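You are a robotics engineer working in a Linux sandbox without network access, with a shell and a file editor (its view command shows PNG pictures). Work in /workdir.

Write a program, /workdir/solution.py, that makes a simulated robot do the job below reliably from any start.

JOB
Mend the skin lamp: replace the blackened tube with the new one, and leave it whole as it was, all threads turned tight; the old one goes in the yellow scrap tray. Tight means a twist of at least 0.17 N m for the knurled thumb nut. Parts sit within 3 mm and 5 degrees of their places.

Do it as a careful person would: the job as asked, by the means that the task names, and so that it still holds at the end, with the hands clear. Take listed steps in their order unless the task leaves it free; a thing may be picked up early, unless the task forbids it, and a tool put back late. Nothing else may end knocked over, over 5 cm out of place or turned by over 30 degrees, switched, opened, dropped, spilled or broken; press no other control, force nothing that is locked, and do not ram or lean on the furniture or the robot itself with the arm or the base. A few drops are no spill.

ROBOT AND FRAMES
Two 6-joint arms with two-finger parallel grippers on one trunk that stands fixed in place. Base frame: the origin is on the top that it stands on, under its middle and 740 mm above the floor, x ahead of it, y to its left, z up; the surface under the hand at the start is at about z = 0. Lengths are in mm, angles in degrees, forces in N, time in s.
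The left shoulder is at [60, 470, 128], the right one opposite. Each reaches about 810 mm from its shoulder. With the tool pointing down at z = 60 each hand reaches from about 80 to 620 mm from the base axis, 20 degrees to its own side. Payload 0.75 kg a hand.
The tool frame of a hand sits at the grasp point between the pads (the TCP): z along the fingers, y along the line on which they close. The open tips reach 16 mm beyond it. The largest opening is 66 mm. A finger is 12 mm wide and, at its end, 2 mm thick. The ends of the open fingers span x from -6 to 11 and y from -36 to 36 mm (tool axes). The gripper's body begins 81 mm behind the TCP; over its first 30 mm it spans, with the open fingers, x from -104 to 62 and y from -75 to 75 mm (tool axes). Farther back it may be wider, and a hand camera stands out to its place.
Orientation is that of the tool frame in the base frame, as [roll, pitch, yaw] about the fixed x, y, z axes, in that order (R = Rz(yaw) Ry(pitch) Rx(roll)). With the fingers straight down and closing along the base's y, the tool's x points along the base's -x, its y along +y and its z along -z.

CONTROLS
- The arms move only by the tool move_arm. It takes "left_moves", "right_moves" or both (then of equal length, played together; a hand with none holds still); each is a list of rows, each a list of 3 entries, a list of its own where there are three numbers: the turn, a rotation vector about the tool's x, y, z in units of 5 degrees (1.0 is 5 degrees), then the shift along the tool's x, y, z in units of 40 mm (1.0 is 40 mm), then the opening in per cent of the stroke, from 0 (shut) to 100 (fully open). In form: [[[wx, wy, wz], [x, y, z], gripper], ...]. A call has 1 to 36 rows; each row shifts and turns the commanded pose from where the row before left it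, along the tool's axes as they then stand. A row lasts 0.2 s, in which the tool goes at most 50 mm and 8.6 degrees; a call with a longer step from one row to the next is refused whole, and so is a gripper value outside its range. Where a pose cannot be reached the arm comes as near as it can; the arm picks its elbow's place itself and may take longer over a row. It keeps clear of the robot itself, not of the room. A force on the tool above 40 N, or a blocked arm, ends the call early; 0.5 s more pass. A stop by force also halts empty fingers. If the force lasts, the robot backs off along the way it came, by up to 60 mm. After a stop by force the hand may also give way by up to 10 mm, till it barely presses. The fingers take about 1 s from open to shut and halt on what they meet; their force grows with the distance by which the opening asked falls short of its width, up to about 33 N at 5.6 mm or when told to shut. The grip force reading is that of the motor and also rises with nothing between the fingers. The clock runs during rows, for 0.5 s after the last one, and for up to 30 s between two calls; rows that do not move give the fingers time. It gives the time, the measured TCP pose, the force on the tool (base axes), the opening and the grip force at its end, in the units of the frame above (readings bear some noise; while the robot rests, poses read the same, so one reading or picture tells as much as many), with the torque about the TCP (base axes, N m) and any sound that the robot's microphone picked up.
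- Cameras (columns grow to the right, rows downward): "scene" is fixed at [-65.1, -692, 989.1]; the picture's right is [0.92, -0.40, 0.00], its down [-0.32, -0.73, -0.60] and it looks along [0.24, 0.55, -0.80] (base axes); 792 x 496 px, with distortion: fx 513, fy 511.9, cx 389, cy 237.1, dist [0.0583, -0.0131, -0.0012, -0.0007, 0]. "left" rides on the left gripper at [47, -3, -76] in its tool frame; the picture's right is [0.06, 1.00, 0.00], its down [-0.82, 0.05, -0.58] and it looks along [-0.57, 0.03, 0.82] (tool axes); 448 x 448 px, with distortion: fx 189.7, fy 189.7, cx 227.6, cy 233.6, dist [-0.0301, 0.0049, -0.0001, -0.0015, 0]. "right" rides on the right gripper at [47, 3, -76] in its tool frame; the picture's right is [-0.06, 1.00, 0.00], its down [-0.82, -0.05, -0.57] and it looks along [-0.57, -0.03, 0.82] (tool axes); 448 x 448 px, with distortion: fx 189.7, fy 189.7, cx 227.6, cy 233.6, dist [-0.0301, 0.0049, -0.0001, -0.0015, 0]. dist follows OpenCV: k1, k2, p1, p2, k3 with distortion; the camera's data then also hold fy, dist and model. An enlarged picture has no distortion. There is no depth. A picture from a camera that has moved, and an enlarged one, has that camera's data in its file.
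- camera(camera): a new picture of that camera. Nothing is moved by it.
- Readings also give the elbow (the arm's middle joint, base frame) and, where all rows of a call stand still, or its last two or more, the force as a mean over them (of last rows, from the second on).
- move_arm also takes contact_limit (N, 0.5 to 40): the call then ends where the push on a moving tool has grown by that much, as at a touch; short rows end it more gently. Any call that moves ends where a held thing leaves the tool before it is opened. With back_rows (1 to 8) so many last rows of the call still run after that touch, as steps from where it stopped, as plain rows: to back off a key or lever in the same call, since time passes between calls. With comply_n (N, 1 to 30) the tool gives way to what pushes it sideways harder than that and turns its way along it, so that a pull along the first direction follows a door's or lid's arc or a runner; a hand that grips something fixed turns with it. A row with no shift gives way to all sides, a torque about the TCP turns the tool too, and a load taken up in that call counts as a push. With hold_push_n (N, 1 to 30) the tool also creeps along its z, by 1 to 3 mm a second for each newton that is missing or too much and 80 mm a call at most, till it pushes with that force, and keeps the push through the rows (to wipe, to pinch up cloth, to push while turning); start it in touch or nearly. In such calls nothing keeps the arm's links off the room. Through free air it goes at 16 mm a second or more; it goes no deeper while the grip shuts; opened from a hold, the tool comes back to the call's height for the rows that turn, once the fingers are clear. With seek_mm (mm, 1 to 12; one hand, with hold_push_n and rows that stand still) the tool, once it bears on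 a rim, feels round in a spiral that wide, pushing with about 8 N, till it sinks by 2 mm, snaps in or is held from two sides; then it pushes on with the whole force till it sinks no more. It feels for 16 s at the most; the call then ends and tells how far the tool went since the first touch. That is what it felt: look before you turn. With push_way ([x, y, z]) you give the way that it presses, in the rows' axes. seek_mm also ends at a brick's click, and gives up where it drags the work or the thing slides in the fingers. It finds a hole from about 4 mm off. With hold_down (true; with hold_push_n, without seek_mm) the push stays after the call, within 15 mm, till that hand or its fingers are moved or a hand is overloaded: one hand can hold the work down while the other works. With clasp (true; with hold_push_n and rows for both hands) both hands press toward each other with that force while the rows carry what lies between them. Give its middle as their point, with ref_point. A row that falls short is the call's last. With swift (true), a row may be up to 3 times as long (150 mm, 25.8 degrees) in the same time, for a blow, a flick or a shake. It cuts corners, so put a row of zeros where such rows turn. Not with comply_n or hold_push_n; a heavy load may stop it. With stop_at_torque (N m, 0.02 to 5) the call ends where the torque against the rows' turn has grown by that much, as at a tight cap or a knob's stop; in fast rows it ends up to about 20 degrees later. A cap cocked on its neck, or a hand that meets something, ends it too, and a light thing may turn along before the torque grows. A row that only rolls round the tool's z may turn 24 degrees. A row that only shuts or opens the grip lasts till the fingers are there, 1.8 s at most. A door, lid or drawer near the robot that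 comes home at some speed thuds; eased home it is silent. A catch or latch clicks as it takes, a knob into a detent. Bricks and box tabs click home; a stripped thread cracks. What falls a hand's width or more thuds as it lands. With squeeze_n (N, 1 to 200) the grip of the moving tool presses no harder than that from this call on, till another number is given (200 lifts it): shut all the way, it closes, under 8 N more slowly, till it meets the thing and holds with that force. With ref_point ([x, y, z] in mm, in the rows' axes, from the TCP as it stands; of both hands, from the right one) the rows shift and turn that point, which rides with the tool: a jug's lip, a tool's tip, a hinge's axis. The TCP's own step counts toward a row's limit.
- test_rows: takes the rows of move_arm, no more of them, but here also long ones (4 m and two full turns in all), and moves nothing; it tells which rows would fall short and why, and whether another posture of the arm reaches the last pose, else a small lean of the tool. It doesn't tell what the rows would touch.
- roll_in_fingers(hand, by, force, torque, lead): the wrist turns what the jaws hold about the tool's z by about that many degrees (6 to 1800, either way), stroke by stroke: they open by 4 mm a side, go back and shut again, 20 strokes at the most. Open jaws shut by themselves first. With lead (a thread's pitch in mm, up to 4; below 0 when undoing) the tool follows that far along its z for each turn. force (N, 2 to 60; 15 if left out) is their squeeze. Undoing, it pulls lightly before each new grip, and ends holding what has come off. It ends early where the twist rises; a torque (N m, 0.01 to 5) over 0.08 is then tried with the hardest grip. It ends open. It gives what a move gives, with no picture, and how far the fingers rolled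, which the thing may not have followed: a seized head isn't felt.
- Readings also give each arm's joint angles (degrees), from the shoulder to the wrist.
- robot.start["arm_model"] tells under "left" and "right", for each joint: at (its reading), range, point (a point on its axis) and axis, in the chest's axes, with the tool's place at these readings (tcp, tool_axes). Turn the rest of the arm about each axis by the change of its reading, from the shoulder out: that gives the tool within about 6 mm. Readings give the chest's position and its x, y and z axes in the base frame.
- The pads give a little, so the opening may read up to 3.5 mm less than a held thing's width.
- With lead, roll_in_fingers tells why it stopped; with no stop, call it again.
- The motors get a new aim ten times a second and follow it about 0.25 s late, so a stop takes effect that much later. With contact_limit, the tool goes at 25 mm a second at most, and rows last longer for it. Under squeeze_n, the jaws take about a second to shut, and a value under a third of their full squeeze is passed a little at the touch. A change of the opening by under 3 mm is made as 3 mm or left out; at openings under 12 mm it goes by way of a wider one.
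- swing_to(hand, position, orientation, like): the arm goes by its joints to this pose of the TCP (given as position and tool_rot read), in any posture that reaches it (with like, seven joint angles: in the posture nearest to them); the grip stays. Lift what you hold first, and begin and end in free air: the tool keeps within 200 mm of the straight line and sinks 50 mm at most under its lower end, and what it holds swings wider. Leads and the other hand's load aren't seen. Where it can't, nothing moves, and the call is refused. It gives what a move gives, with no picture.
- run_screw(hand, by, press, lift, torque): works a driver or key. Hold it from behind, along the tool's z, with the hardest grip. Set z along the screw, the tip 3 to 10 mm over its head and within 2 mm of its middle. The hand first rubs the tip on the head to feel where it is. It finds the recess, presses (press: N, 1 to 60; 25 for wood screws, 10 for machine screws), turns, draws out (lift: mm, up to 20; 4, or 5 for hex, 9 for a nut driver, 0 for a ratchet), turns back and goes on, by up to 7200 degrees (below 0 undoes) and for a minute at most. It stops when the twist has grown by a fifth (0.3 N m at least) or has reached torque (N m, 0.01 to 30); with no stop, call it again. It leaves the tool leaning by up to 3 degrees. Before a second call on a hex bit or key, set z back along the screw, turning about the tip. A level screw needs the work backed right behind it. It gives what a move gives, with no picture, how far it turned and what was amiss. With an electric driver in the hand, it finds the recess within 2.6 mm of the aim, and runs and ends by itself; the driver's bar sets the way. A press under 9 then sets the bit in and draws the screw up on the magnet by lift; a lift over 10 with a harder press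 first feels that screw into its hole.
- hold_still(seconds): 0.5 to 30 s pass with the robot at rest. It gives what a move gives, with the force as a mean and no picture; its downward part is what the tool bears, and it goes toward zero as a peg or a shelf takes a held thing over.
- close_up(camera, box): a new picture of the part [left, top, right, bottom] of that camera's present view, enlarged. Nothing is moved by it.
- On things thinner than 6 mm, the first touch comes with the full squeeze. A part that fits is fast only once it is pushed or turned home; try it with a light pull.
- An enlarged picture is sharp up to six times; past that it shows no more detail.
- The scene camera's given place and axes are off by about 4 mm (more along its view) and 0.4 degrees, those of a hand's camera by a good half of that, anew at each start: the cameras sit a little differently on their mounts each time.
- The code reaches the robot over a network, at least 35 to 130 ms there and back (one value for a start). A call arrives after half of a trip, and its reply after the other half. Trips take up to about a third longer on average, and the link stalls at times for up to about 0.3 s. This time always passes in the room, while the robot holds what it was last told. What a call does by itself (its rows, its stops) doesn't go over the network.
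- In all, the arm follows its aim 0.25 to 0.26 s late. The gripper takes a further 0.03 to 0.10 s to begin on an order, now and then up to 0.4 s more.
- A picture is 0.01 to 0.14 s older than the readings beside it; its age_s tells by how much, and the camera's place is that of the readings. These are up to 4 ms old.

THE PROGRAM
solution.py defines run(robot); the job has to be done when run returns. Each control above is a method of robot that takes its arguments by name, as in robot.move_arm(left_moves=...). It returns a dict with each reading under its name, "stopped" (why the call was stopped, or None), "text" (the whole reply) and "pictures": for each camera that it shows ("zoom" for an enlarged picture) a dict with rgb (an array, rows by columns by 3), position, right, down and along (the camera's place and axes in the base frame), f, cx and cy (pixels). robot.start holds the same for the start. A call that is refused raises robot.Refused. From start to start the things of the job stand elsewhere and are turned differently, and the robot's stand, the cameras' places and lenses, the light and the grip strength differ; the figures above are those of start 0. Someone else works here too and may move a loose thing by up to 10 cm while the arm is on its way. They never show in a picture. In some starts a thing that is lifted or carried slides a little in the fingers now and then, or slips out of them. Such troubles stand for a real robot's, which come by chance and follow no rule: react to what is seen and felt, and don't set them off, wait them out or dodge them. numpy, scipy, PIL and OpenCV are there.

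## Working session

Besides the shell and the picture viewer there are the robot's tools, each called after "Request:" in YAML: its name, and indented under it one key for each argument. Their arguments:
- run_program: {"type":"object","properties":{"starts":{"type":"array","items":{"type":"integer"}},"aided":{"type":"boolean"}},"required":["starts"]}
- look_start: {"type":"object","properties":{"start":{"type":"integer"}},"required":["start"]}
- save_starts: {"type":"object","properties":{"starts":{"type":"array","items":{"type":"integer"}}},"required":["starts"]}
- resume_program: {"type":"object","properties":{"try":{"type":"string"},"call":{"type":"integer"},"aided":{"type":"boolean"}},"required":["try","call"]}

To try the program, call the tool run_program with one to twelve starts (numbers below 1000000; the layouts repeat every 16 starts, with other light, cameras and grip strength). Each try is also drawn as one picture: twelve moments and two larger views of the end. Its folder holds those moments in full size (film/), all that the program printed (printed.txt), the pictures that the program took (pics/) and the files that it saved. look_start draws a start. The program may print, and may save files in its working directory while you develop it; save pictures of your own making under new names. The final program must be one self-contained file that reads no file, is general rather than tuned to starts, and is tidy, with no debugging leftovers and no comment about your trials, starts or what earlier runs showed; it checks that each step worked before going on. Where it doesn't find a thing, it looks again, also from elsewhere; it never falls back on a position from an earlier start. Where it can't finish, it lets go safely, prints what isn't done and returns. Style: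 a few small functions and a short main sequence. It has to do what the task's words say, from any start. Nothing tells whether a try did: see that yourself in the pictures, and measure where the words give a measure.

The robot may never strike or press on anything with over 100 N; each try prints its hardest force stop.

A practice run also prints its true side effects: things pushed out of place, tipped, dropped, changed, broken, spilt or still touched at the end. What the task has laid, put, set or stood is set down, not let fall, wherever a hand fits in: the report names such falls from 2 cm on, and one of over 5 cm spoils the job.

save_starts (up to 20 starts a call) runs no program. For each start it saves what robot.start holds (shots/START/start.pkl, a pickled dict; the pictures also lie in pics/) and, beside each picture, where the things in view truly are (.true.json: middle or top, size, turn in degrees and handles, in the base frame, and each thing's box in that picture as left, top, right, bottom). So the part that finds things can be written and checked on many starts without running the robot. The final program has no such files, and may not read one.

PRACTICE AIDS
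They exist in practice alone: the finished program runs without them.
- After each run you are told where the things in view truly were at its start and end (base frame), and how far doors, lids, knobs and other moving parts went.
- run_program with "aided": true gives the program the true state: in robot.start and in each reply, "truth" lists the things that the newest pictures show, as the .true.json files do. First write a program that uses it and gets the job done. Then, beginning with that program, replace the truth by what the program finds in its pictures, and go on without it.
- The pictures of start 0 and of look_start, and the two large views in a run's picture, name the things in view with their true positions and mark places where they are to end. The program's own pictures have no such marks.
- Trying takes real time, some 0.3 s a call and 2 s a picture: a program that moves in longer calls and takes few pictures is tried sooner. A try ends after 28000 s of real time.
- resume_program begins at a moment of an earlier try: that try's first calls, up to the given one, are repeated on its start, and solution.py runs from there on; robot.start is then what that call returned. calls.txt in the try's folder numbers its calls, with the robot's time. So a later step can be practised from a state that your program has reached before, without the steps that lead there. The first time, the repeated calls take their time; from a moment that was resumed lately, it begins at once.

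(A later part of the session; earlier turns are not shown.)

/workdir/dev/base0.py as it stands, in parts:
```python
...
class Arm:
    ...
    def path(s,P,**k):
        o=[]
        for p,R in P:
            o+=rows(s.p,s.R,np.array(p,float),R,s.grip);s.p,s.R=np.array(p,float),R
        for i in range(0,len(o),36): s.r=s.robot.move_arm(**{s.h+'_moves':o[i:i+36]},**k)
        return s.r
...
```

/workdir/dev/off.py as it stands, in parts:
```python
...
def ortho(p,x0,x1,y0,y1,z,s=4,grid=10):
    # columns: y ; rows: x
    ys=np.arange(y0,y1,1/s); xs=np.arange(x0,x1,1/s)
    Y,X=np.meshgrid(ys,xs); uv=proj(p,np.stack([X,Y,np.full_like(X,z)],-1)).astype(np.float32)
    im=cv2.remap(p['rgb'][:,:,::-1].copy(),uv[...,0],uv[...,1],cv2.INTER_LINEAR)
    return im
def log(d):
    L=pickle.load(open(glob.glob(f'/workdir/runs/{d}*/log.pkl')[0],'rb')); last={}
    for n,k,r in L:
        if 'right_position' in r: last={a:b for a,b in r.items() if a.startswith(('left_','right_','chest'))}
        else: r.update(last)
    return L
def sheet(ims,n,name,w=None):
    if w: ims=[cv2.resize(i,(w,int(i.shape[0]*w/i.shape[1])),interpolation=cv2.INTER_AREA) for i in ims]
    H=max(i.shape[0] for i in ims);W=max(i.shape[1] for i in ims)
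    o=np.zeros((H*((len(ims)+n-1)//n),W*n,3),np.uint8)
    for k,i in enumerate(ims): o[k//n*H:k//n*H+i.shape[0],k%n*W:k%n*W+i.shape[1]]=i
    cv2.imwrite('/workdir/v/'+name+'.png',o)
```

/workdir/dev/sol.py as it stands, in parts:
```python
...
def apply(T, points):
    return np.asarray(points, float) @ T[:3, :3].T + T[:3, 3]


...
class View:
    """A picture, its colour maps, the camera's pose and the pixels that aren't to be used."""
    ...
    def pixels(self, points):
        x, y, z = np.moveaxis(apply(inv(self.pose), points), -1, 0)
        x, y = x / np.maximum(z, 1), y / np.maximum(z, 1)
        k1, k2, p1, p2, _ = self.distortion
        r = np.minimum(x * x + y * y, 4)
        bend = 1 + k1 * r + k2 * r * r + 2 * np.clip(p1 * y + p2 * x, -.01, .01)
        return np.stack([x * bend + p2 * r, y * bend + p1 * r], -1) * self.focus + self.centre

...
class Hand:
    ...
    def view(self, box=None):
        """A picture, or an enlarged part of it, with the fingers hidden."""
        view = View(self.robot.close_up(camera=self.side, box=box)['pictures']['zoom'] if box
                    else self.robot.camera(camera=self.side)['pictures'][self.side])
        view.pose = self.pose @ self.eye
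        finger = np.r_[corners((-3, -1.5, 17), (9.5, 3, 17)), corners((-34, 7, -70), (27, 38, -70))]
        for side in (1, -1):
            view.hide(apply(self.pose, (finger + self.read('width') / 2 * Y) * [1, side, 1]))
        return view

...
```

```bash
cd /workdir && cat src/c_job.py; cat mk.sh; cat dev/tail.py
```

```text
# ---------------------------------------------------------------- the job

STUDS, SEATS = (87, -87), (50, -50)  # along and across the lamp
NUT_WIDTH, TUBE_WIDTH, HOOD_WIDTH = 24, 16, 48
PAD = 3  # the middle of the fingertips, along the tool's x
STROKE, THREAD = 270, 2170  # degrees
FIRM_TWIST, LEAST_TWIST = .36, .28  # N m as read, with the wrist's friction in them
COVER_CARRY, TRIES = 135, 6


def free_spot(hand, wish, half_size):
    """The middle of the bare patch of table that lies nearest to the wish."""
    view, cell = hand.look_down(wish), 3
    points = plane(wish, 110, cell, 0)
    pixels = view.pixels(points)
    shown = sample(view.blind, pixels) == 0
    light, warm = (cv2.GaussianBlur(sample(view.maps[name], pixels), (0, 0), 1) for name in ('light', 'warm'))
    bare = shown & (np.hypot(*np.gradient(light)) < .06) & (abs(warm - np.median(warm[shown])) < .05)
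    patch = np.ones(2 * np.array(half_size) // cell + 1, np.uint8)
    reach = norm(points[..., :2] - hand.foot, axis=2)
    spots = points[(cv2.erode(bare.astype(np.uint8), patch, borderValue=0) > 0) & (reach > 220) & (reach < 540)]
    if not len(spots):
        raise Trouble('there is no bare patch of table')
    return frame(rot(0, 0, 90), spots[norm(spots[:, :2] - wish[:2], axis=1).argmin()])


def turn_toward(thing, heading):
    """Of the two like ends of a thing, take the one nearer to the heading as its front."""
    if abs(wrap(bearing(thing.pose[:3, 0]) - heading)) > 90:
        thing.pose = thing.pose @ frame(rot(0, 0, 180))


def open_spot(hand):
    return free_spot(hand, hand.foot + (240, -310), (100, 125))


def is_upside_down(hand, nut):
    """Set the fingertips on the nut's head and feel for a boss between them."""
    goal = hand.line_up(nut, down(0, (PAD, 0, 26)), 18, .8)
    hand.jaws(19)
    hand.lower(goal)
    hand.jaws(0)
    width = hand.read('width')
    hand.release()
    if width > 18:
        raise Trouble('the fingertips missed the top of the nut')
    return width > 8


def tip_over(hand, nut, spot):
    """Carry the nut to the open spot or, once it is there, give it a quarter turn by leaning the hand."""
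    leans = (-32, 50) if norm(gap(nut.pose, spot)[:2]) < 60 else (0, 0)
    before, after = (down(0, 9 * Z, lean) @ shift(-PAD, 0, -10) for lean in leans)
    hand.reach(hand.line_up(nut, before, 30, 1.5), NUT_WIDTH + 14, 3)
    hand.take(nut, NUT_WIDTH)
    hand.set_down(spot @ after @ hand.held, 50 if any(leans) else 95)


class Job:
    """The steps; each of them can be begun anew after a trouble."""

    def __init__(self, robot):
        readings = dict(robot.start)
        self.hands = self.left, self.right = Hand(robot, 'left', readings), Hand(robot, 'right', readings)
        self.troubles = Trouble, robot.Refused
        self.lamp = Thing('lamp', cover_edges, 60, .45)
        self.cover = Thing('cover', cover_edges, 60, .45, -22)
        self.tray = Thing('tray', tray_edges, 50, .6)
        self.new_tube = Thing('new tube', tube_edges, 50, .65, 10)
        self.old_tube = Thing('old tube', old_tube_edges, 50, .65, 10)
        self.nuts = {stud: Nut() for stud in STUDS}
        self.lamp.is_level = self.tray.is_level = True
        self.on_stud, self.nut_astray, self.tries = set(STUDS), False, 0
        self.seat = self.spot = None

    def attempt(self, step, *args):
        for self.tries in range(TRIES):
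            try:
                step(*args)
                return True
            except self.troubles as trouble:
                print(f'{step.__name__}: {trouble}')
            for hand in self.hands:
                with suppress(*self.troubles):
                    hand.back_off()
        return False

    def clear_hands(self):
        for hand in self.hands:
            if hand.load:
                hand.set_down(hand.load.pose, COVER_CARRY)
            hand.stand_back()

    def survey(self):
        hand, lamp = self.right, self.lamp
        for each in self.hands:
            each.stand_back()
            each.calibrate()
        hand.line_up(lamp, down(0, (-8 * self.tries, 0, 130)), 0, 10)
        view = hand.sight(lamp)
        ends = [[(along, seat + side, 34) for along in (-52, -46, -40) for side in (-4, 0, 4)] for seat in SEATS]
        light = sample(view.maps['light'], view.pixels(apply(lamp.pose, ends))).mean(1)
        if np.ptp(light) < .25:
            raise Trouble('neither tube looks blackened')
        self.seat = SEATS[light.argmin()]

    # Nuts

    def facing(self, stud, way):
        """The heading on the lamp at which the camera sees the cover and the wrist can turn this way."""
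        wrist = self.right.wrist(self.lamp.pose @ down(0, (stud, 0, 0)))
        return wrist + 150 * way if stud > 0 else 0

    def straddle_nut(self, stud, way, offset=(0, 0, 0)):
        """See that the nut is on its stud and bring the fingers down beside it; tells its height over the cover."""
        hand, lamp, nut = self.right, self.lamp, self.nuts[stud]
        grip = down(self.facing(stud, way), (stud, 0, 66)) @ shift(*offset)
        goal = hand.line_up(lamp, grip, 24)
        nut.pose = lamp.pose @ shift(stud, 0, 48)
        seen = nut.locate(hand.view(), nut.pose, 3)
        if seen is None or norm(gap(seen, nut.pose)[:2]) > 5:
            self.on_stud.discard(stud)
            nut.is_lost = True
            raise Trouble("the nut isn't on its stud")
        hand.reach(goal, NUT_WIDTH + 10)
        return seen[2, 3] - 45

    def stroke(self, angle, **options):
        """Take a new grip on the nut and turn it, above 0 to tighten; tells how far it went."""
        hand, start = self.right, -np.sign(angle) * STROKE / 2
        hand.ease()
        hand.jaws(NUT_WIDTH + 10)
        hand.roll(start - hand.read('joint angles')[6], np.clip(hand.pose[2, 3] - 66, -2, 2))
        hand.grip(NUT_WIDTH)
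        hand.roll(angle, angle / 360, **options)
        return hand.read('joint angles')[6] - start

    def undo_nut(self, stud):
        hand, lamp, nut = self.right, self.lamp, self.nuts[stud]
        self.straddle_nut(stud, -1)
        self.stroke(-30, step=5, hold_push_n=10)
        for _ in range(THREAD // STROKE + 1):
            self.stroke(-STROKE)
        nut.pose, nut.is_lost = frame(lamp.pose, apply(hand.pose, (0, 0, 16))), False
        hand.jaws(NUT_WIDTH + 10)
        hand.roll(hand.wrist(nut.pose @ down(self.facing(stud, -1))) - hand.read('joint angles')[6])
        hand.take(nut, NUT_WIDTH)
        gripped = hand.pose
        hand.rise(25, step=4)
        hand.sight(lamp)
        if (hand.pose @ hand.held)[2, 3] < 55:
            hand.lower(gripped)
            hand.release()
            raise Trouble('the nut is still on its thread')
        self.on_stud.discard(stud)

    def find_nut(self, stud):
        """Look for a lost nut on the cover and on the table; gives it as it stands or lies."""
        hand, lamp, nut, lying = self.right, self.lamp, self.nuts[stud], LyingNut()
        nut.twins = lying.twins = [] if -stud in self.on_stud else [self.nuts[-stud].pose[:3, 3]]
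        for place in hand.lookouts(nut):
            view = hand.look_down(place, [135, 30, 315, 210])
            view.hide(corners((-55, -55, 0), (55, 55, 60)))  # the trunk's foot
            for height, half_size in ((45, (62, 62)), (0, (100, 76))):
                view.hide(apply(lamp.pose, corners((*half_size, 45), (*np.negative(half_size), height))))
                for shape in (nut, lying):
                    pose = shape.locate(view, frame(rot(0, 0, 90), (*place, height)), 170)
                    if pose is not None and (height == 0 or (abs(inv(lamp.pose) @ pose)[:2, 3] < (100, 76)).all()):
                        nut.pose = pose
                        hand.note(shape, pose)
                        return shape
        raise Trouble("the nut can't be found")

    def stand_up_nut(self, stud):
        hand, nut = self.right, self.nuts[stud]
        spot = open_spot(hand)
        spot = frame(rot(0, 0, hand.azimuth(spot)), spot[:3, 3])
        for _ in range(7):
            shape = self.find_nut(stud)
            if shape is nut:
                nut.pose = frame(rot(0, 0, hand.azimuth(nut.pose) - 90 * (self.tries % 3 == 2)), nut.pose[:3, 3])
                if not is_upside_down(hand, nut):
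                    return
            turn_toward(shape, hand.azimuth(shape.pose) / 2)
            tip_over(hand, shape, spot)
            nut.pose = spot
        raise Trouble("the nut doesn't come to stand on its boss")

    def pick_nut(self, stud):
        hand, nut = self.right, self.nuts[stud]
        if nut.is_lost or self.nut_astray:
            self.nut_astray = True
            self.stand_up_nut(stud)
            self.nut_astray = False
        nut.pose = frame(rot(0, 0, 90 * (self.tries % 3 != 2)), nut.pose[:3, 3])
        hand.reach(hand.line_up(nut, down(0, (0, 0, 17)), 27, .8), NUT_WIDTH + 10, 12)
        hand.take(nut, NUT_WIDTH)

    def take_off_nut(self, stud):
        hand, nut = self.right, self.nuts[stud]
        if not hand.load:
            self.spot = free_spot(hand, apply(self.lamp.pose, (1.75 * stud, -55, 0)), (36, 36))
            self.undo_nut(stud) if stud in self.on_stud else self.pick_nut(stud)
        hand.set_down(self.spot, 82)
        hand.sight(nut)

    def put_on_nut(self, stud):
        hand = self.right
        if not hand.load:
            self.pick_nut(stud)
        goal = hand.line_up(self.lamp, frame(rot(0, 0, self.facing(stud, 1)), (stud, 0, 51)), 11, .6, 95)
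        if hand.lower(goal) > 2.5:
            hand.push(8, seek_mm=3)
        if hand.pose[2, 3] - goal[2, 3] > 2.5:
            raise Trouble("the nut doesn't go onto its stud")
        hand.release()
        self.on_stud.add(stud)

    def run_down_nut(self, stud):
        if stud not in self.on_stud:
            self.put_on_nut(stud)
        self.straddle_nut(stud, 1)
        to_go = THREAD - 80 - self.stroke(STROKE, step=16, stop_at_torque=.15, hold_push_n=5)
        for _ in range(THREAD // STROKE + 2):
            if to_go > 15:
                to_go -= self.stroke(min(to_go, STROKE), step=16, stop_at_torque=.15)
        self.right.release()

    def tighten_nut(self, stud):
        hand, twists = self.right, []
        if self.straddle_nut(stud, 1, (-PAD, 0, 2)) > 3.5:
            hand.release()
            self.take_off_nut(stud)
            self.run_down_nut(stud)
            raise Trouble("the nut hadn't taken its thread")
        hand.grip(NUT_WIDTH)
        while len(twists) < 36 and sum(twist > .2 for twist in twists) < 10 and sum(twists[-2:]) < 2 * FIRM_TWIST:
            hand.roll(4, ref_point=[PAD, 0, 0])
            twists.append(hand.read('moment')[2])
        hand.release()
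        if sum(twists[-2:]) < 2 * FIRM_TWIST and np.mean(twists[-6:]) < LEAST_TWIST:
            raise Trouble("the nut isn't tight yet")

    # Cover

    def pick_cover(self):
        hand = self.right
        hand.reach(hand.line_up(self.cover, down(0, (PAD, 0, 65)), 25, height=COVER_CARRY), OPEN)
        hand.take(self.cover, HOOD_WIDTH)
        hand.rise(60, step=4)

    def take_off_cover(self):
        hand = self.right
        if not hand.load:
            self.spot = open_spot(hand)
            if self.cover.pose is None:
                hand.note(self.cover, self.lamp.pose)
            self.pick_cover()
        hand.set_down(self.spot @ shift(0, 0, -22), COVER_CARRY)
        hand.sight(self.cover)
        self.lamp.model = body_edges

    def put_on_cover(self):
        hand, lamp = self.right, self.lamp
        if hand.load:  # it hides the lamp
            self.take_off_cover()
            hand.find(lamp)
        self.pick_cover()
        lens = Thing('lens', lens_edges, 40, .3, slack=(8, 8, 1, .05, .05, 3))
        hand.note(lens, lamp.pose)
        goal = hand.line_up(lens, np.eye(4), 26, .6, COVER_CARRY)
        if hand.lower(goal) > 3:
            hand.push(10)
        if hand.pose[2, 3] - goal[2, 3] > 3:
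            hand.push(10, seek_mm=4)
        if hand.pose[2, 3] - goal[2, 3] > 3:
            raise Trouble("the cover doesn't go over the studs")
        hand.release()
        hand.sight(self.cover)
        if abs(self.cover.pose[2, 3] - lens.pose[2, 3]) > 4:
            raise Trouble("the cover doesn't sit on the lamp")
        lamp.model, lamp.pose = cover_edges, level(self.cover.pose, 0)

    # Tubes

    def pick_tube(self, hand, tube):
        """Take up a loose tube near its middle, where no packing lies beside it."""
        tube.twins = [apply(self.lamp.pose, (0, -self.seat, 30))]
        hand.find(tube)
        turn_toward(tube, hand.azimuth(tube.pose) / 2)
        hand.line_up(tube, down(0), 80, 5)
        view = hand.sight(tube)
        places, wish = np.arange(-32, 33, 4), (0, 0, 24, -24)[self.tries % 4]
        prints = [[(along + x, y, -4) for x in (-10, -5, 0, 5, 10) for y in (-22, -15, 15, 22)] for along in places]
        cardboard = (sample(view.maps['warm'], view.pixels(apply(tube.pose, prints))) > .15).mean(1)
        along = places[(cardboard + .003 * abs(places - wish)).argmin()]
        hand.reach(hand.line_up(tube, down(0, (along + PAD, 0, 8)), 35), TUBE_WIDTH + 14, 3)
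        hand.take(tube, TUBE_WIDTH)
        hand.rise(40, step=5)

    def pull_out_tube(self):
        """The right hand holds the lamp down while the left one pulls."""
        left, right, lamp = self.left, self.right, self.lamp
        if 'pop' in left.heard:
            return
        left.find(self.tray)
        grip = down(180, (40, self.seat, 30), 16) @ shift(-PAD, 0, -8)
        left.line_up(lamp, shift(70, 0, 90) @ grip, 0, 10)
        prop = down(-165, (-78, .42 * self.seat, 14), -7) @ shift(-PAD, 0, -16)
        right.reach(right.line_up(lamp, prop, 50, 1.5, 130), 0, 12)
        left.reach(left.line_up(lamp, grip, 30), TUBE_WIDTH + 14)
        for force in (10, 18, 22):
            right.push(force)
        left.note(self.old_tube, lamp.pose @ shift(0, self.seat, 30))
        left.take(self.old_tube, TUBE_WIDTH)
        gripped = left.pose
        for _ in range(20):
            left.rise(4, step=3)
            if 'pop' in left.heard:
                return
        left.lower(gripped)
        left.release()
        raise Trouble("the old tube doesn't come out")

    def scrap_tube(self):
        hand = self.left
        self.right.back_off()
        if not hand.load:
            self.right.stand_back()
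            self.pick_tube(hand, self.old_tube)
        hand.rise(30)
        end = 0 if abs(hand.wrist(self.tray.pose @ inv(hand.held))) < 90 else 180
        goal = hand.line_up(self.tray, frame(rot(0, 0, end), 12 * Z), 60, 2)
        if hand.lower(goal) > 12:
            raise Trouble("the old tube doesn't reach the tray's floor")
        hand.release()

    def put_in_tube(self):
        hand = self.right
        if not hand.load:
            self.pick_tube(hand, self.new_tube)
        goal = hand.line_up(self.lamp, shift(0, self.seat, 30), 22, .7)
        hand.heard = ''
        if hand.lower(goal) < 4:
            for force in (12, 18, 24, 30):
                if 'snap' not in hand.heard:
                    hand.push(force)
        if 'snap' not in hand.heard:
            raise Trouble("the new tube doesn't snap in")
        hand.release()

    def check_tube(self):
        self.right.line_up(self.lamp, down(0, (PAD, 0, 100)), 0, 5)


def plan(job):
    return [(job.survey,), *[(job.take_off_nut, stud) for stud in STUDS], (job.take_off_cover,),
            (job.pull_out_tube,), (job.scrap_tube,), (job.clear_hands,), (job.put_in_tube,), (job.check_tube,),
            (job.put_on_cover,), *[(step, stud) for stud in STUDS for step in (job.run_down_nut, job.tighten_nut)]]


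def run(robot):
    job = Job(robot)
    steps = plan(job)
    while steps and job.attempt(*steps[0]):
        del steps[0]
    job.attempt(job.clear_hands)
    print('Not done: ' + ', '.join(step.__name__ for step, *_ in steps) if steps else 'The lamp is mended.')
#!/bin/bash
cd /workdir; cat src/a_vision.py src/b_hand.py src/c_job.py > dev/sol.py
if [ "$1" = final ]; then cp dev/sol.py solution.py; else cat dev/sol.py dev/tail.py $1 > solution.py; fi
python -c "import solution" && wc -l dev/sol.py; rm -rf __pycache__


# ================= development wrapper =================
import re, time, pickle, traceback, sys
np.set_printoptions(precision=2, suppress=True, linewidth=220)
LOG, OUT, VIEWS = [], [], []
def say(*a): OUT.append(' '.join(str(x) for x in a))
class Logged:
    def __init__(s, r): s.r = r; s.start = r.start; s.Refused = r.Refused; LOG.append(('start', {}, r.start))
    def __getattr__(s, n):
        f = getattr(s.r, n)
        def g(**k):
            o = f(**k); LOG.append((n, k, o))
            if n == 'move_arm':
                sd = 'left' if 'left_moves' in k else 'right'; fr = sys._getframe(2); names = []
                while fr and len(names) < 3:
                    if fr.f_code.co_name != 'wrapped': names.append(fr.f_code.co_name)
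                    fr = fr.f_back
                extra = [l for l in o['text'].split('\n') if not l.startswith(('left_', 'right_', 'chest', 'clock', 'stop')) and 'allow a turn' not in l]
                say(f'  #{len(LOG)-1}', o['clock'], sd[0], '<'.join(names), o[sd + '_position'], 'J', o[sd + '_joint angles'][6], 'F', o[sd + '_contact_force'], 'Mz', o[sd + '_moment'][2], 'w', o[sd + '_width'], {a: b for a, b in k.items() if 'moves' not in a} or '', re.sub(r'stopped in (row \d+) .*?: (.{30}).*', r'\1 \2', o['stopped'] or ''), extra or '')
            return o
        return g
KEY = {'lamp': 'body', 'lens': 'body', 'old tube': 'blackened', 'lying nut': 'nut'}
def truths(name):
    t = LOG[-1][2].get('truth') or []
    return [(o['centre'], o['yaw'], o.get('tilt')) for o in t if KEY.get(name, name) in o['name'] and 'centre' in o]
def trace(owner, name, after=None):
    f = getattr(owner, name)
    def wrapped(*a, **k):
        if not after: say(f'== {name}', [x for x in a[1:] if isinstance(x, (int, float))], f'#{len(LOG)-1}')
        r = f(*a, **k)
        if after: after(r, *a, **k)
        return r
    wrapped.__name__, wrapped.__doc__ = f.__name__, f.__doc__
    setattr(owner, name, wrapped)
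FITS = []
def _keep(f):
    def fits(*a): FITS[:] = f(*a); return list(FITS)
    return fits
for _c in (Thing, Nut, LyingNut): _c.fits = _keep(_c.fits)
def p6(T): return np.r_[T[:3, 3], np.degrees(T[2, :2]), bearing(T[:3, 0])].round(1).tolist()
def located(r, thing, view, guess, radius, *a):
    F = sorted(FITS, key=lambda f: -f.count); VIEWS.append((len(LOG) - 1, thing.name, getattr(thing.model, '__name__', ''), view.pose, guess, r, np.packbits(view.blind)))
    say(f'  @{len(LOG)-1}', thing.name, radius, None if r is None else p6(r), [(int(f.count), round(float(f.share), 2)) for f in F if f is F[0] or norm(gap(f.pose, F[0].pose)) > 3][:2], truths(thing.name))
trace(Thing, 'locate', located)
trace(Hand, 'lower', lambda r, h, *a, **k: say('  short', round(r, 1), gap(h.pose, a[0])))
trace(Hand, 'line_up', lambda r, h, t, o, hover, *a, **k: say('  lined', t.name, gap(h.pose, shift(0, 0, hover) @ r), 'tilt', h.tilt, 'sag', round(h.sag, 1), 'held', p6(h.held)))
for _n, _f in list(vars(Job).items()):
    if callable(_f) and not _n.startswith('_') and _n not in ('facing', 'stroke', 'attempt'): trace(Job, _n)
_init = Trouble.__init__
def _trouble(s, *a): _init(s, *a); say('!! TROUBLE', a, f'#{len(LOG)-1}')
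Trouble.__init__ = _trouble
STATES = []
_attempt = Job.attempt
def _snap(job):
    def th(t): return {k: (v.__name__ if k == 'model' else v) for k, v in vars(t).items()}
    things = dict(lamp=job.lamp, cover=job.cover, tray=job.tray, new_tube=job.new_tube, old_tube=job.old_tube, a=job.nuts[87], b=job.nuts[-87])
    return things, dict(things={k: th(t) for k, t in things.items()}, job={k: getattr(job, k) for k in ('on_stud', 'seat', 'spot')},
        hands=[{k: ([n for n, t in things.items() if t is h.load] if k == 'load' else getattr(h, k)) for k in ('tilt', 'sag', 'opening', 'eye', 'load', 'held', 'heard')} for h in job.hands])
def attempt(job, step, *a):
    STATES.append((len(LOG) - 1, step.__name__, a, pickle.dumps(_snap(job)[1]))); return _attempt(job, step, *a)
Job.attempt = attempt
def restore(robot, folder, call):
    now = robot.start; robot.start = dict(pickle.load(open(f'/workdir/runs/{folder}/log.pkl', 'rb'))[0][2])
    job = Job(robot); job.left.readings.update([r for n, k, r in pickle.load(open(f'/workdir/runs/{folder}/log.pkl', 'rb'))[:call + 1] if 'right_position' in r][-1])
    c, name, a, st = [s for s in pickle.load(open(f'/workdir/runs/{folder}/states.pkl', 'rb')) if s[0] <= call][-1]; st = pickle.loads(st); things = _snap(job)[0]
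    for k, t in things.items(): t.pose, t.is_lost = st['things'][k]['pose'], st['things'][k]['is_lost']
    job.lamp.model = globals()[st['things']['lamp']['model']]; vars(job).update(st['job'])
    for h, d in zip(job.hands, st['hands']): vars(h).update(d); h.load = things[d['load'][0]] if d['load'] else None
    steps = plan(job); i = [(s[0].__name__, s[1:]) for s in steps].index((name, a))
    return job, steps[i:]
_run = run
def run(robot):
    t = time.time()
    try: _run(Logged(robot))
    except Exception as e: say(traceback.format_exc()); print('EXC', repr(e)[:150], [f.name for f in traceback.extract_tb(e.__traceback__) if f.name not in ('wrapped', 'run')])
    finally:
        print('calls', len(LOG) - 1, 'real', round(time.time() - t))
        pickle.dump(STATES, open('states.pkl', 'wb')); pickle.dump(LOG, open('log.pkl', 'wb')); pickle.dump(VIEWS, open('views.pkl', 'wb')); open('trace.txt', 'w').write('\n'.join(OUT) + '\n')
```

```bash
cd /workdir && cat dev/pv.py dev/tv.sh dev/ed.py dev/off.py; ls runs | tail -20; python dev/pv.py 023_start25 1 87
```

```text
import sys; sys.path.insert(0,'/workdir/dev')
from off import *
L=log(sys.argv[1])
if len(sys.argv)==2: print([(i,n[:2],k['camera'][0]) for i,(n,k,r) in enumerate(L) if 'camera' in k])
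else:
    ims=[]
    for i in map(int,sys.argv[3:]):
        im=list(L[i][2]['pictures'].values())[0]['rgb'][:,:,::-1]; im=(255*(im/255.)**.75).astype(np.uint8).copy(); cv2.putText(im,str(i),(5,20),0,.7,(0,0,255),2); ims.append(im)
    sheet(ims,int(sys.argv[2]),'a')
#!/bin/bash
# tv.sh run from to [width]
awk -v a=$2 -v b=$3 '{ if (match($0,/[#@][0-9]+/)) n=substr($0,RSTART+1,RLENGTH-1)+0; if (n>=a && n<=b) print }' /workdir/runs/$1/trace.txt | grep -vE "go<settle|roll<jaws<(line_up|stroke|reach)|roll<stroke|rise<ease" | sed -E "s/\.0([],)])/\1/g; s/\{'contact_limit': 6\}//; s/the force on the tool changed/T/; s/ Mz [-0-9.]+//; s/^  (#[0-9]+) [0-9.]+/\1/; s/held \[0, 0, 0, 0, 0, 0\]//; s/, /,/g; s/  +/ /g" | cut -c1-${4:-150}
def edit(path, *pairs):
    path = '/workdir/' + path; s = open(path).read()
    for a, b in zip(pairs[::2], pairs[1::2]):
        assert s.count(a) == 1, (s.count(a), a)
        s = s.replace(a, b)
    open(path, 'w').write(s)
import numpy as np, cv2, json, pickle, glob
from scipy.spatial.transform import Rotation as Rot
np.set_printoptions(precision=2,suppress=True,linewidth=180)
def loadpic(n):
    d=json.load(open(n.replace('.png','.json'))); d={k:(np.array(v) if isinstance(v,list) else v) for k,v in d.items()}; d['rgb']=cv2.imread(n)[:,:,::-1].copy(); return d
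def proj(p,X):
    R=np.array([p['right'],p['down'],p['along']]); c=(np.asarray(X,float)-p['position'])@R.T
    x=c[...,0]/c[...,2]; y=c[...,1]/c[...,2]
    if 'dist' in p:
        k1,k2,p1,p2,k3=p['dist']; r=x*x+y*y; s=1+k1*r+k2*r*r+k3*r**3
        x,y=x*s+2*p1*x*y+p2*(r+2*x*x), y*s+p1*(r+2*y*y)+2*p2*x*y
    return np.stack([x*p['f']+p['cx'],y*p.get('fy',p['f'])+p['cy']],-1)
def ortho(p,x0,x1,y0,y1,z,s=4,grid=10):
    # columns: y ; rows: x
    ys=np.arange(y0,y1,1/s); xs=np.arange(x0,x1,1/s)
    Y,X=np.meshgrid(ys,xs); uv=proj(p,np.stack([X,Y,np.full_like(X,z)],-1)).astype(np.float32)
    im=cv2.remap(p['rgb'][:,:,::-1].copy(),uv[...,0],uv[...,1],cv2.INTER_LINEAR)
    return im
def log(d):
    L=pickle.load(open(glob.glob(f'/workdir/runs/{d}*/log.pkl')[0],'rb')); last={}
    for n,k,r in L:
        if 'right_position' in r: last={a:b for a,b in r.items() if a.startswith(('left_','right_','chest'))}
        else: r.update(last)
    return L
def sheet(ims,n,name,w=None):
    if w: ims=[cv2.resize(i,(w,int(i.shape[0]*w/i.shape[1])),interpolation=cv2.INTER_AREA) for i in ims]
    H=max(i.shape[0] for i in ims);W=max(i.shape[1] for i in ims)
    o=np.zeros((H*((len(ims)+n-1)//n),W*n,3),np.uint8)
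    for k,i in enumerate(ims): o[k//n*H:k//n*H+i.shape[0],k%n*W:k%n*W+i.shape[1]]=i
    cv2.imwrite('/workdir/v/'+name+'.png',o)
019_start32
020_start32
021_start33
021_start34
021_start35
021_start36
021_start37
021_start38
021_start39
021_start40
022_start16
022_start21
022_start22
022_start23
022_start25
022_start28
023_start16
023_start22
023_start23
023_start25
```

View /workdir/v/a.png

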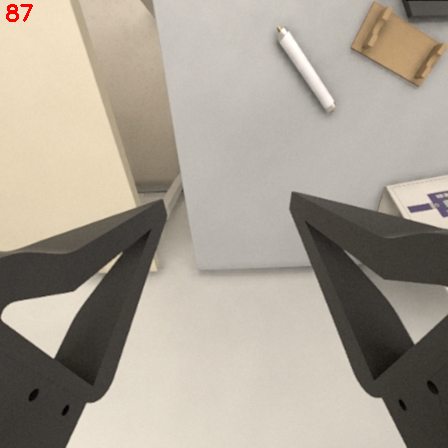

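```bash
cd /workdir && ls shots | tr '\n' ' '; cat > dev/t6.py <<'E'
import sys; sys.path.insert(0,'/workdir/dev')
from off import *
ims=[]
for s in range(16):
    st=pickle.load(open(f'/workdir/shots/{s}/start.pkl','rb')); p=st['pictures']['scene']
    p={k:(np.array(v) if isinstance(v,list) else v) for k,v in p.items()}
    im=ortho(p,-120,620,-1000,500,0,s=.33)
    im=(255*(im/255.)**.75).astype(np.uint8).copy()
    for y in range(-1000,500,100): cv2.line(im,(int((y+1000)*.33),0),(int((y+1000)*.33),5 if y%500 else 12),(0,0,255))
    for x in range(-100,620,100): cv2.line(im,(0,int((x+120)*.33)),(5 if x%500 else 12,int((x+120)*.33)),(0,0,255))
    cv2.putText(im,str(s),(15,30),0,.7,(0,0,255),2); ims.append(im)
sheet(ims,3,'a')
E
python dev/t6.py
```

```text
0 1 10 11 12 13 14 15 2 3 4 5 6 7 8 9 
```

View /workdir/v/a.png

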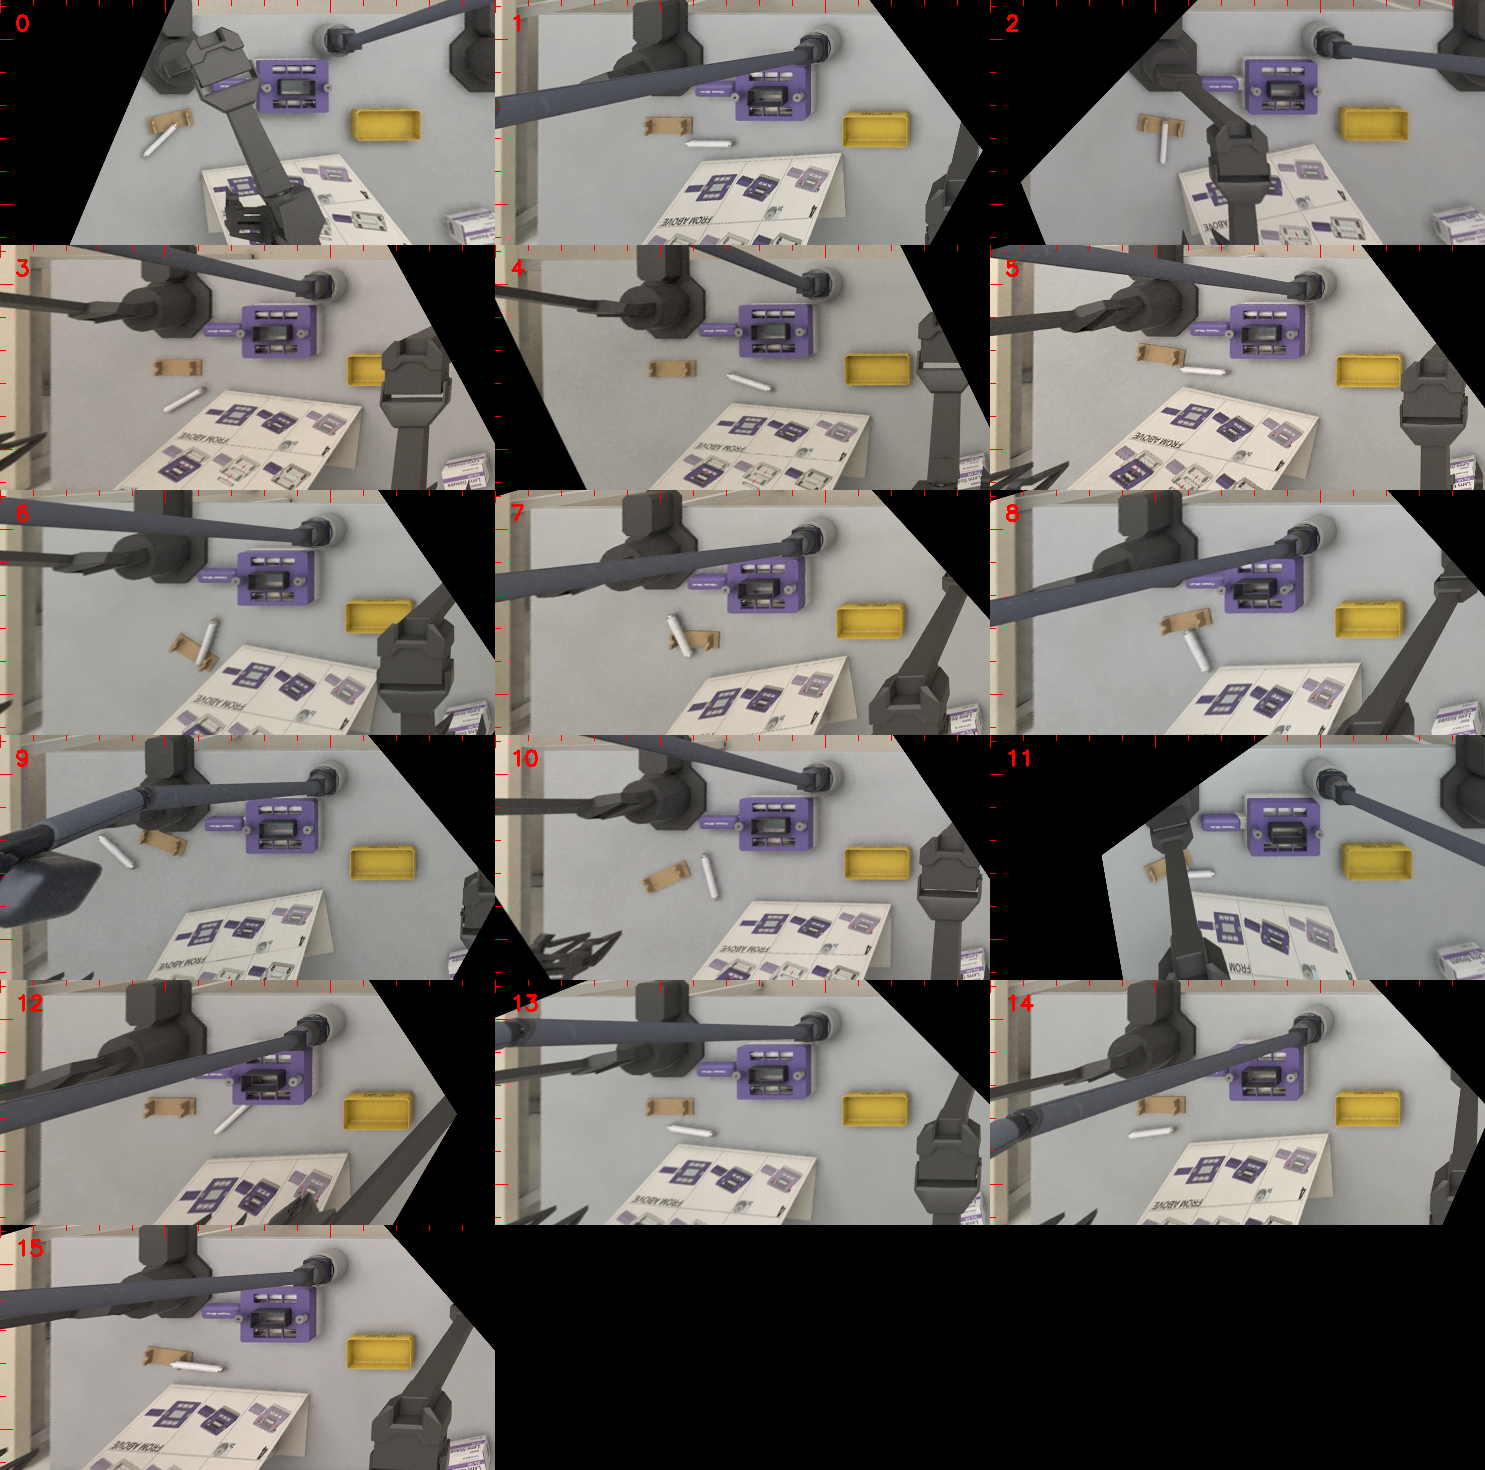

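```bash
cd /workdir && dev/tv.sh 023_start23 108 135 190; python - <<'E'
import sys; sys.path.insert(0,'/workdir/dev')
from off import *
for run in ('023_start23','023_start22'):
    L=log(run)
    for i,(n,k,r) in enumerate(L):
        if 'out of reach' in r.get('text',''):
            print(run,i,[l for l in r['text'].split('\n') if 'reach' in l], r['right_position'], r['right_tool_rot'], r['right_joint angles'])
E
```

```text
#108 r go<lower<is_upside_down [217.7,8.4,32.3] J -1.9 F [-2.2,-4.9,-1] w 19.1 row 9 T 
#109 r go<lower<is_upside_down [217.1,7.2,32.6] J -1.9 F [-1.4,-2.3,-0.9] w 19.1 row 3 T 
#110 r go<lower<is_upside_down [217.1,6.9,32.3] J -1.9 F [-2.7,-6.6,-0.4] w 19.1 row 3 T 
 short 4.0 [-0.73 -2.16 3.98 -0.72 0.21 -0.11]
#111 r roll<jaws<is_upside_down [217,6.9,32.3] J -2.0 F [-1.5,-4.3,-0.3] w 13.9 
#112 r roll<jaws<release [218.4,7.7,32.3] J -2.0 F [-1.8,-3,1] w 23.9 
#113 r go<rise<release [216.7,5,61] J -1.6 F [1.2,2.8,-6.2] w 23.9 
 @117 nut 20 [216.2,7.4,-1.8,-0,-0.1,71.8] [(46,0.57),(17,0.21)] [([223,0,8],-84,180),([135,-219,53],-91,0)]
 lined nut [ 0.04 -0.55 0.88 0.37 -0.3 -0.16] tilt [-2.26 2.51 0. ] sag 4.9 
#119 r go<lower<reach [218.7,11,21.6] J -1.9 F [1.5,1.1,3.6] w 38.0 
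 short -0.4 [ 1.54 0.75 -0.42 0.05 0.02 -0.27]
#120 r roll<jaws<grip [218.7,11.2,21.1] J -1.9 F [0.9,1.9,4.6] w 23.8 
#121 r go<travel<set_down [295.2,-687.1,90.7] J -6.0 F [-5.6,5.9,-1.8] w 23.8 
#122 r go<travel<set_down [299.5,-735.9,89] J -3.4 F [-5.4,6.1,-1.2] w 23.8 
#123 r go<set_down<set_down [304.3,-744.8,59.3] J -2.7 F [0.3,-1.5,3.6] w 23.8 
#124 r go<lower<set_down [302.6,-738.8,17.6] J -2.5 F [-2.6,2.4,-1.3] w 23.8 row 19 T 
 short -6.3 [ 0.8 1.63 -6.25 0.07 0.19 -0.5 ]
#125 r roll<jaws<release [302.5,-738.8,17.6] J -2.6 F [1,-2.4,-0.7] w 35.8 
#126 r go<rise<release [300.8,-735.9,51.3] J -2.4 F [0.6,-0.8,-7.1] w 35.8 
== find_nut [87] #126
#127 r go<travel<look_down [299.5,-737.1,328.4] J -48.7 F [7.4,-9,8.5] w 65.8 
 @128 nut 170 [290,-730.1,44.1,0,0,90] [(32,0.4),(25,0.31)] [([301,-728,8],157,180),([135,-219,53],-91,0)]
 @128 lying nut 170 [298.3,-728.7,45,0,0,98] [(0,0.3),(0,0.14)] [([301,-728,8],157,180),([135,-219,53],-91,0)]
 @128 nut 170 [294.8,-730.1,-2.4,-0,0.1,90] [(53,0.66),(29,0.36)] [([301,-728,8],157,180),([135,-219,53],-91,0)]
#130 r go<travel<line_up [296,-735.6,113.6] J -2.6 F [0.7,-1.1,4.5] w 65.8 
 @131 nut 20 [299.2,-735,-6.6,-0.1,0.1,-47.9] [(56,0.7),(25,0.31)] [([301,-728,8],157,180),([135,-219,53],-91,0)]
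 @134 nut 20 [299.8,-736.3,-6,-0.1,0.1,-47.9] [(47,0.59),(21,0.26)] [([301,-728,8],157,180),([135,-219,53],-91,0)]
023_start23 161 ["right hand out of reach, approached as far as the arm can: row 16 (row 16: the arm can't take that pose from this posture; short by 1.0 mm and 6.0 degrees)"] [299.4, -731.0, 53.1] [177.0, 39.1, 131.2] [-49.4, -5.7, 0.0, 144.2, 52.9, 4.2, -53.3]
023_start23 164 ['right hand out of reach, approached as far as the arm can: row 1 (row 1: joint 5 at its end (1 is at the shoulder); short by 13.0 mm and 2.0 degrees)'] [169.8, 17.1, 63.8] [-177.8, -28.9, -92.0] [79.7, 63.3, 0.0, 21.3, -7.4, 123.7, -11.4]
023_start23 165 ['right hand out of reach, approached as far as the arm can: row 3 (row 3: joint 5 at its end (1 is at the shoulder); short by 6.0 mm and 0.0 degrees)'] [169.5, 16.7, 61.9] [-178.1, -29.2, -91.8] [79.7, 63.6, 0.0, 21.0, -7.3, 123.8, -11.6]
023_start23 166 ['right hand out of reach, approached as far as the arm can: row 1 (row 1: joint 5 at its end (1 is at the shoulder); short by 18.0 mm and 0.0 degrees)'] [168.5, 10.7, 67.9] [-178.3, -30.6, -91.6] [79.7, 62.0, 0.0, 23.6, -7.4, 124.3, -11.7]
023_start23 167 ['right hand out of reach, approached as far as the arm can: row 4 (row 4: joint 5 at its end (1 is at the shoulder); short by 6.0 mm and 0.0 degrees)'] [169.8, 10.3, 80.4] [-178.3, -29.6, -91.4] [79.6, 60.3, 0.0, 24.2, -7.5, 124.4, -12.2]
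023_start23 168 ['right hand out of reach, approached as far as the arm can: row 5 (row 5: joint 5 at its end (1 is at the shoulder); short by 21.0 mm and 3.0 degrees)'] [169.5, 7.1, 87.4] [-178.3, -29.9, -91.4] [79.6, 58.9, 0.0, 25.6, -7.5, 124.6, -12.2]
023_start23 169 ['right hand out of reach, approached as far as the arm can: row 3 (row 3: joint 5 at its end (1 is at the shoulder); short by 6.0 mm and 0.0 degrees)'] [167.8, 1.9, 97.4] [-178.5, -30.3, -91.6] [79.6, 56.8, 0.0, 27.9, -7.3, 124.8, -11.9]
023_start23 170 ['right hand out of reach, approached as far as the arm can: row 5 (row 5: joint 5 at its end (1 is at the shoulder); short by 12.0 mm and 1.0 degrees)'] [167.8, 2.6, 98.2] [-178.5, -30.0, -91.6] [79.6, 56.7, 0.0, 27.9, -7.2, 124.8, -11.9]
023_start23 171 ['right hand out of reach, approached as far as the arm can: row 2 (row 2: joint 5 at its end (1 is at the shoulder); short by 5.0 mm and 0.0 degrees)'] [167.9, 3.6, 99.9] [-178.4, -29.6, -91.6] [79.6, 56.7, 0.0, 27.4, -7.2, 124.8, -11.8]
023_start23 172 ['right hand out of reach, approached as far as the arm can: row 1 (row 1: joint 5 at its end (1 is at the shoulder); short by 8.0 mm and 0.0 degrees)'] [168.0, 5.9, 103.8] [-178.3, -28.5, -91.7] [79.6, 56.6, 0.0, 26.6, -7.2, 124.7, -11.8]
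023_start23 173 ['right hand out of reach, approached as far as the arm can: row 2 (row 2: joint 5 at its end (1 is at the shoulder); short by 5.0 mm and 0.0 degrees)'] [167.4, 4.0, 105.0] [-178.4, -29.0, -91.6] [79.6, 56.1, 0.0, 27.4, -7.2, 124.8, -11.9]
023_start23 174 ['right hand out of reach, approached as far as the arm can: row 5 (row 5: joint 5 at its end (1 is at the shoulder); short by 12.0 mm and 1.0 degrees)'] [167.4, 4.0, 105.1] [-178.4, -29.0, -91.6] [79.6, 56.1, 0.0, 27.4, -7.2, 124.8, -11.9]
023_start23 175 ['right hand out of reach, approached as far as the arm can: row 2 (row 2: joint 5 at its end (1 is at the shoulder); short by 7.0 mm and 0.0 degrees)'] [166.3, 1.7, 111.1] [-178.7, -29.0, -91.3] [79.6, 55.0, 0.0, 28.4, -6.9, 124.9, -11.9]
023_start23 176 ['right hand out of reach, approached as far as the arm can: row 5 (row 5: joint 5 at its end (1 is at the shoulder); short by 14.0 mm and 1.0 degrees)'] [166.3, 2.4, 112.5] [-178.7, -28.6, -91.4] [79.6, 54.9, 0.0, 28.2, -6.8, 124.8, -11.9]
023_start23 177 ['right hand out of reach, approached as far as the arm can: row 3 (row 3: joint 5 at its end (1 is at the shoulder); short by 5.0 mm and 0.0 degrees)'] [166.7, 2.9, 115.9] [-178.7, -28.1, -91.2] [79.6, 54.6, 0.0, 28.0, -6.8, 124.9, -12.1]
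023_start23 178 ['right hand out of reach, approached as far as the arm can: row 5 (row 5: joint 5 at its end (1 is at the shoulder); short by 12.0 mm and 1.0 degrees)'] [166.2, 0.8, 117.7] [-178.8, -28.4, -91.1] [79.6, 54.0, 0.0, 28.9, -6.8, 124.9, -12.2]
023_start23 179 ['right hand out of reach, approached as far as the arm can: row 2 (row 2: joint 5 at its end (1 is at the shoulder); short by 6.0 mm and 0.0 degrees)'] [166.2, 0.7, 117.7] [-178.9, -28.5, -90.9] [79.6, 54.0, 0.0, 29.0, -6.8, 124.9, -12.3]
023_start23 180 ['right hand out of reach, approached as far as the arm can: row 5 (row 5: joint 5 at its end (1 is at the shoulder); short by 13.0 mm and 1.0 degrees)'] [166.3, 2.1, 120.4] [-178.8, -27.8, -91.0] [79.6, 53.9, 0.0, 28.4, -6.8, 124.9, -12.3]
023_start23 181 ['right hand out of reach, approached as far as the arm can: row 2 (row 2: joint 5 at its end (1 is at the shoulder); short by 6.0 mm and 0.0 degrees)'] [166.2, 1.2, 124.4] [-178.7, -27.6, -91.0] [79.6, 53.3, 0.0, 28.7, -6.8, 125.0, -12.3]
023_start23 182 ['right hand out of reach, approached as far as the arm can: row 5 (row 5: joint 5 at its end (1 is at the shoulder); short by 14.0 mm and 2.0 degrees)'] [166.1, 1.2, 124.3] [-178.8, -27.6, -91.0] [79.6, 53.3, 0.0, 28.7, -6.8, 125.0, -12.3]
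023_start23 183 ['right hand out of reach, approached as far as the arm can: row 2 (row 2: joint 5 at its end (1 is at the shoulder); short by 5.0 mm and 0.0 degrees)'] [165.9, -0.7, 128.1] [-178.8, -27.6, -91.0] [79.6, 52.6, 0.0, 29.4, -6.8, 125.0, -12.3]
023_start22 92 ["right hand out of reach, approached as far as the arm can: row 1 (row 1: the arm would meet the robot's body; short by 22.0 mm and 1.0 degrees)"] [68.8, 7.9, 106.3] [179.5, -0.2, -91.3] [88.7, 26.2, 0.0, 76.2, 0.5, 77.8, -0.1]
023_start22 124 ["right hand out of reach, approached as far as the arm can: row 1 (row 1: the arm would meet the robot's body; short by 7.0 mm and 1.0 degrees)"] [68.4, 1.7, 48.6] [-178.8, -0.6, 179.8] [88.7, 29.1, 0.0, 83.0, 0.7, 69.1, 88.6]
023_start22 132 ["right hand out of reach, approached as far as the arm can: row 1 (row 1: the arm would meet the robot's body; short by 17.0 mm and 1.0 degrees)"] [69.5, 3.9, 101.0] [179.4, -0.1, -89.8] [88.6, 25.5, 0.0, 78.4, 0.6, 76.2, -1.8]
023_start22 140 ["right hand out of reach, approached as far as the arm can: row 1 (row 1: the arm would meet the robot's body; short by 18.0 mm and 0.0 degrees)"] [70.2, 9.3, 99.8] [179.7, -0.1, -90.2] [88.7, 26.7, 0.0, 76.8, 0.3, 76.7, -1.3]
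023_start22 149 ["right hand out of reach, approached as far as the arm can: row 2 (row 2: the arm would meet the robot's body; short by 6.0 mm and 0.0 degrees)"] [64.8, 6.8, 67.4] [-179.6, 0.2, -179.8] [89.5, 28.2, 0.0, 80.7, -0.2, 71.5, 89.3]
```

```bash
cd /workdir && cat > dev/t7.py <<'E'
import sys; sys.path.insert(0,'/workdir/dev')
from off import *
import sol
from sol import *
ims=[]
for d in sorted(glob.glob('/workdir/runs/02[23]_*')):
    run=d.split('/')[-1]; L=log(run); V=pickle.load(open(d+'/views.pkl','rb')); seen=set()
    for i,name,model,vp,guess,r,blind in V:
        if L[i][0]!='close_up' or i in seen: continue
        seen.add(i); p=L[i][2]['pictures']['zoom']
        for o in L[i][2]['truth']:
            if 'nut' in o['name']:
                b=o.get('box') or o.get('boxes',{}).get('zoom')
                key=(run,tuple(o['centre']))
                if b is None: print(o); sys.exit()
                if key in seen or o['centre'][2]==53: continue
                seen.add(key)
                c=((b[0]+b[2])/2,(b[1]+b[3])/2)
                im=cv2.getRectSubPix(p['rgb'][:,:,::-1].copy(),(64,64),c); im=cv2.resize(im,None,fx=2.5,fy=2.5,interpolation=cv2.INTER_CUBIC)
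                cv2.putText(im,f"{run[1:3]}.{run[-2:]}#{i} {o.get('tilt')}",(2,12),0,.42,(0,0,255),1); cv2.putText(im,str(o['centre']),(2,155),0,.42,(0,0,255),1); ims.append(im)
sheet(ims,8,'a')
E
python dev/t7.py
```

```text
Traceback (most recent call last):
  File "/workdir/dev/t7.py", line 7, in <module>
    run=d.split('/')[-1]; L=log(run); V=pickle.load(open(d+'/views.pkl','rb')); seen=set()
                                        ~~~~~~~~~~~^^^^^^^^^^^^^^^^^^^^^^^^^^^
EOFError: Ran out of input
```

```bash
cd /workdir && ls -la runs/02[23]_*/views.pkl; sed -i 's/02\[23\]_\*/023_*/' dev/t7.py; python dev/t7.py
```

```text
-rw-r--r-- 1 agent agent       0 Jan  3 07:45 runs/022_start16/views.pkl
-rw-r--r-- 1 agent agent       0 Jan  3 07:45 runs/022_start21/views.pkl
-rw-r--r-- 1 agent agent       0 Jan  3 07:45 runs/022_start22/views.pkl
-rw-r--r-- 1 agent agent       0 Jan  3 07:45 runs/022_start23/views.pkl
-rw-r--r-- 1 agent agent       0 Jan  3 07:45 runs/022_start25/views.pkl
-rw-r--r-- 1 agent agent       0 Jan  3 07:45 runs/022_start28/views.pkl
-rw-r--r-- 1 agent agent 1071615 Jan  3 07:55 runs/023_start16/views.pkl
-rw-r--r-- 1 agent agent 1857931 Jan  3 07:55 runs/023_start22/views.pkl
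-rw-r--r-- 1 agent agent  638209 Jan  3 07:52 runs/023_start23/views.pkl
-rw-r--r-- 1 agent agent  358466 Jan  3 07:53 runs/023_start25/views.pkl
{'name': 'knurled thumb nut', 'centre': [88.0, -15.0, 12.0], 'size': [25.0, 24.0, 16.0], 'yaw': 100.0, 'tilt': 90, 'foot_top_z': [-4.0, 27.0]}
```

```bash
cd /workdir && cat > dev/t7.py <<'E'
import sys; sys.path.insert(0,'/workdir/dev')
from off import *
import sol
from sol import *
ims=[]
for d in sorted(glob.glob('/workdir/runs/023_*')):
    run=d.split('/')[-1]; L=log(run); V=pickle.load(open(d+'/views.pkl','rb')); seen=set()
    for i,name,model,vp,guess,r,blind in V:
        if L[i][0]!='close_up' or r is None: continue
        p=L[i][2]['pictures']['zoom']; v=View(p); v.pose=vp
        c=v.pixels(apply(r,(0,0,14))); key=(run,name,int(r[0,3]/15),int(r[1,3]/15))
        if key in seen: continue
        seen.add(key)
        im=cv2.getRectSubPix(p['rgb'][:,:,::-1].copy(),(64,64),tuple(c)); im=cv2.resize(im,None,fx=2.5,fy=2.5,interpolation=cv2.INTER_CUBIC)
        cv2.putText(im,f"{run[-2:]}#{i} {name}",(2,12),0,.42,(0,0,255),1); cv2.putText(im,str(r[:3,3].round()),(2,155),0,.42,(0,0,255),1); ims.append(im)
print(p['rgb'].shape)
sheet(ims[:40],8,'a')
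E
python dev/t7.py
```

```text
(448, 448, 3)
```

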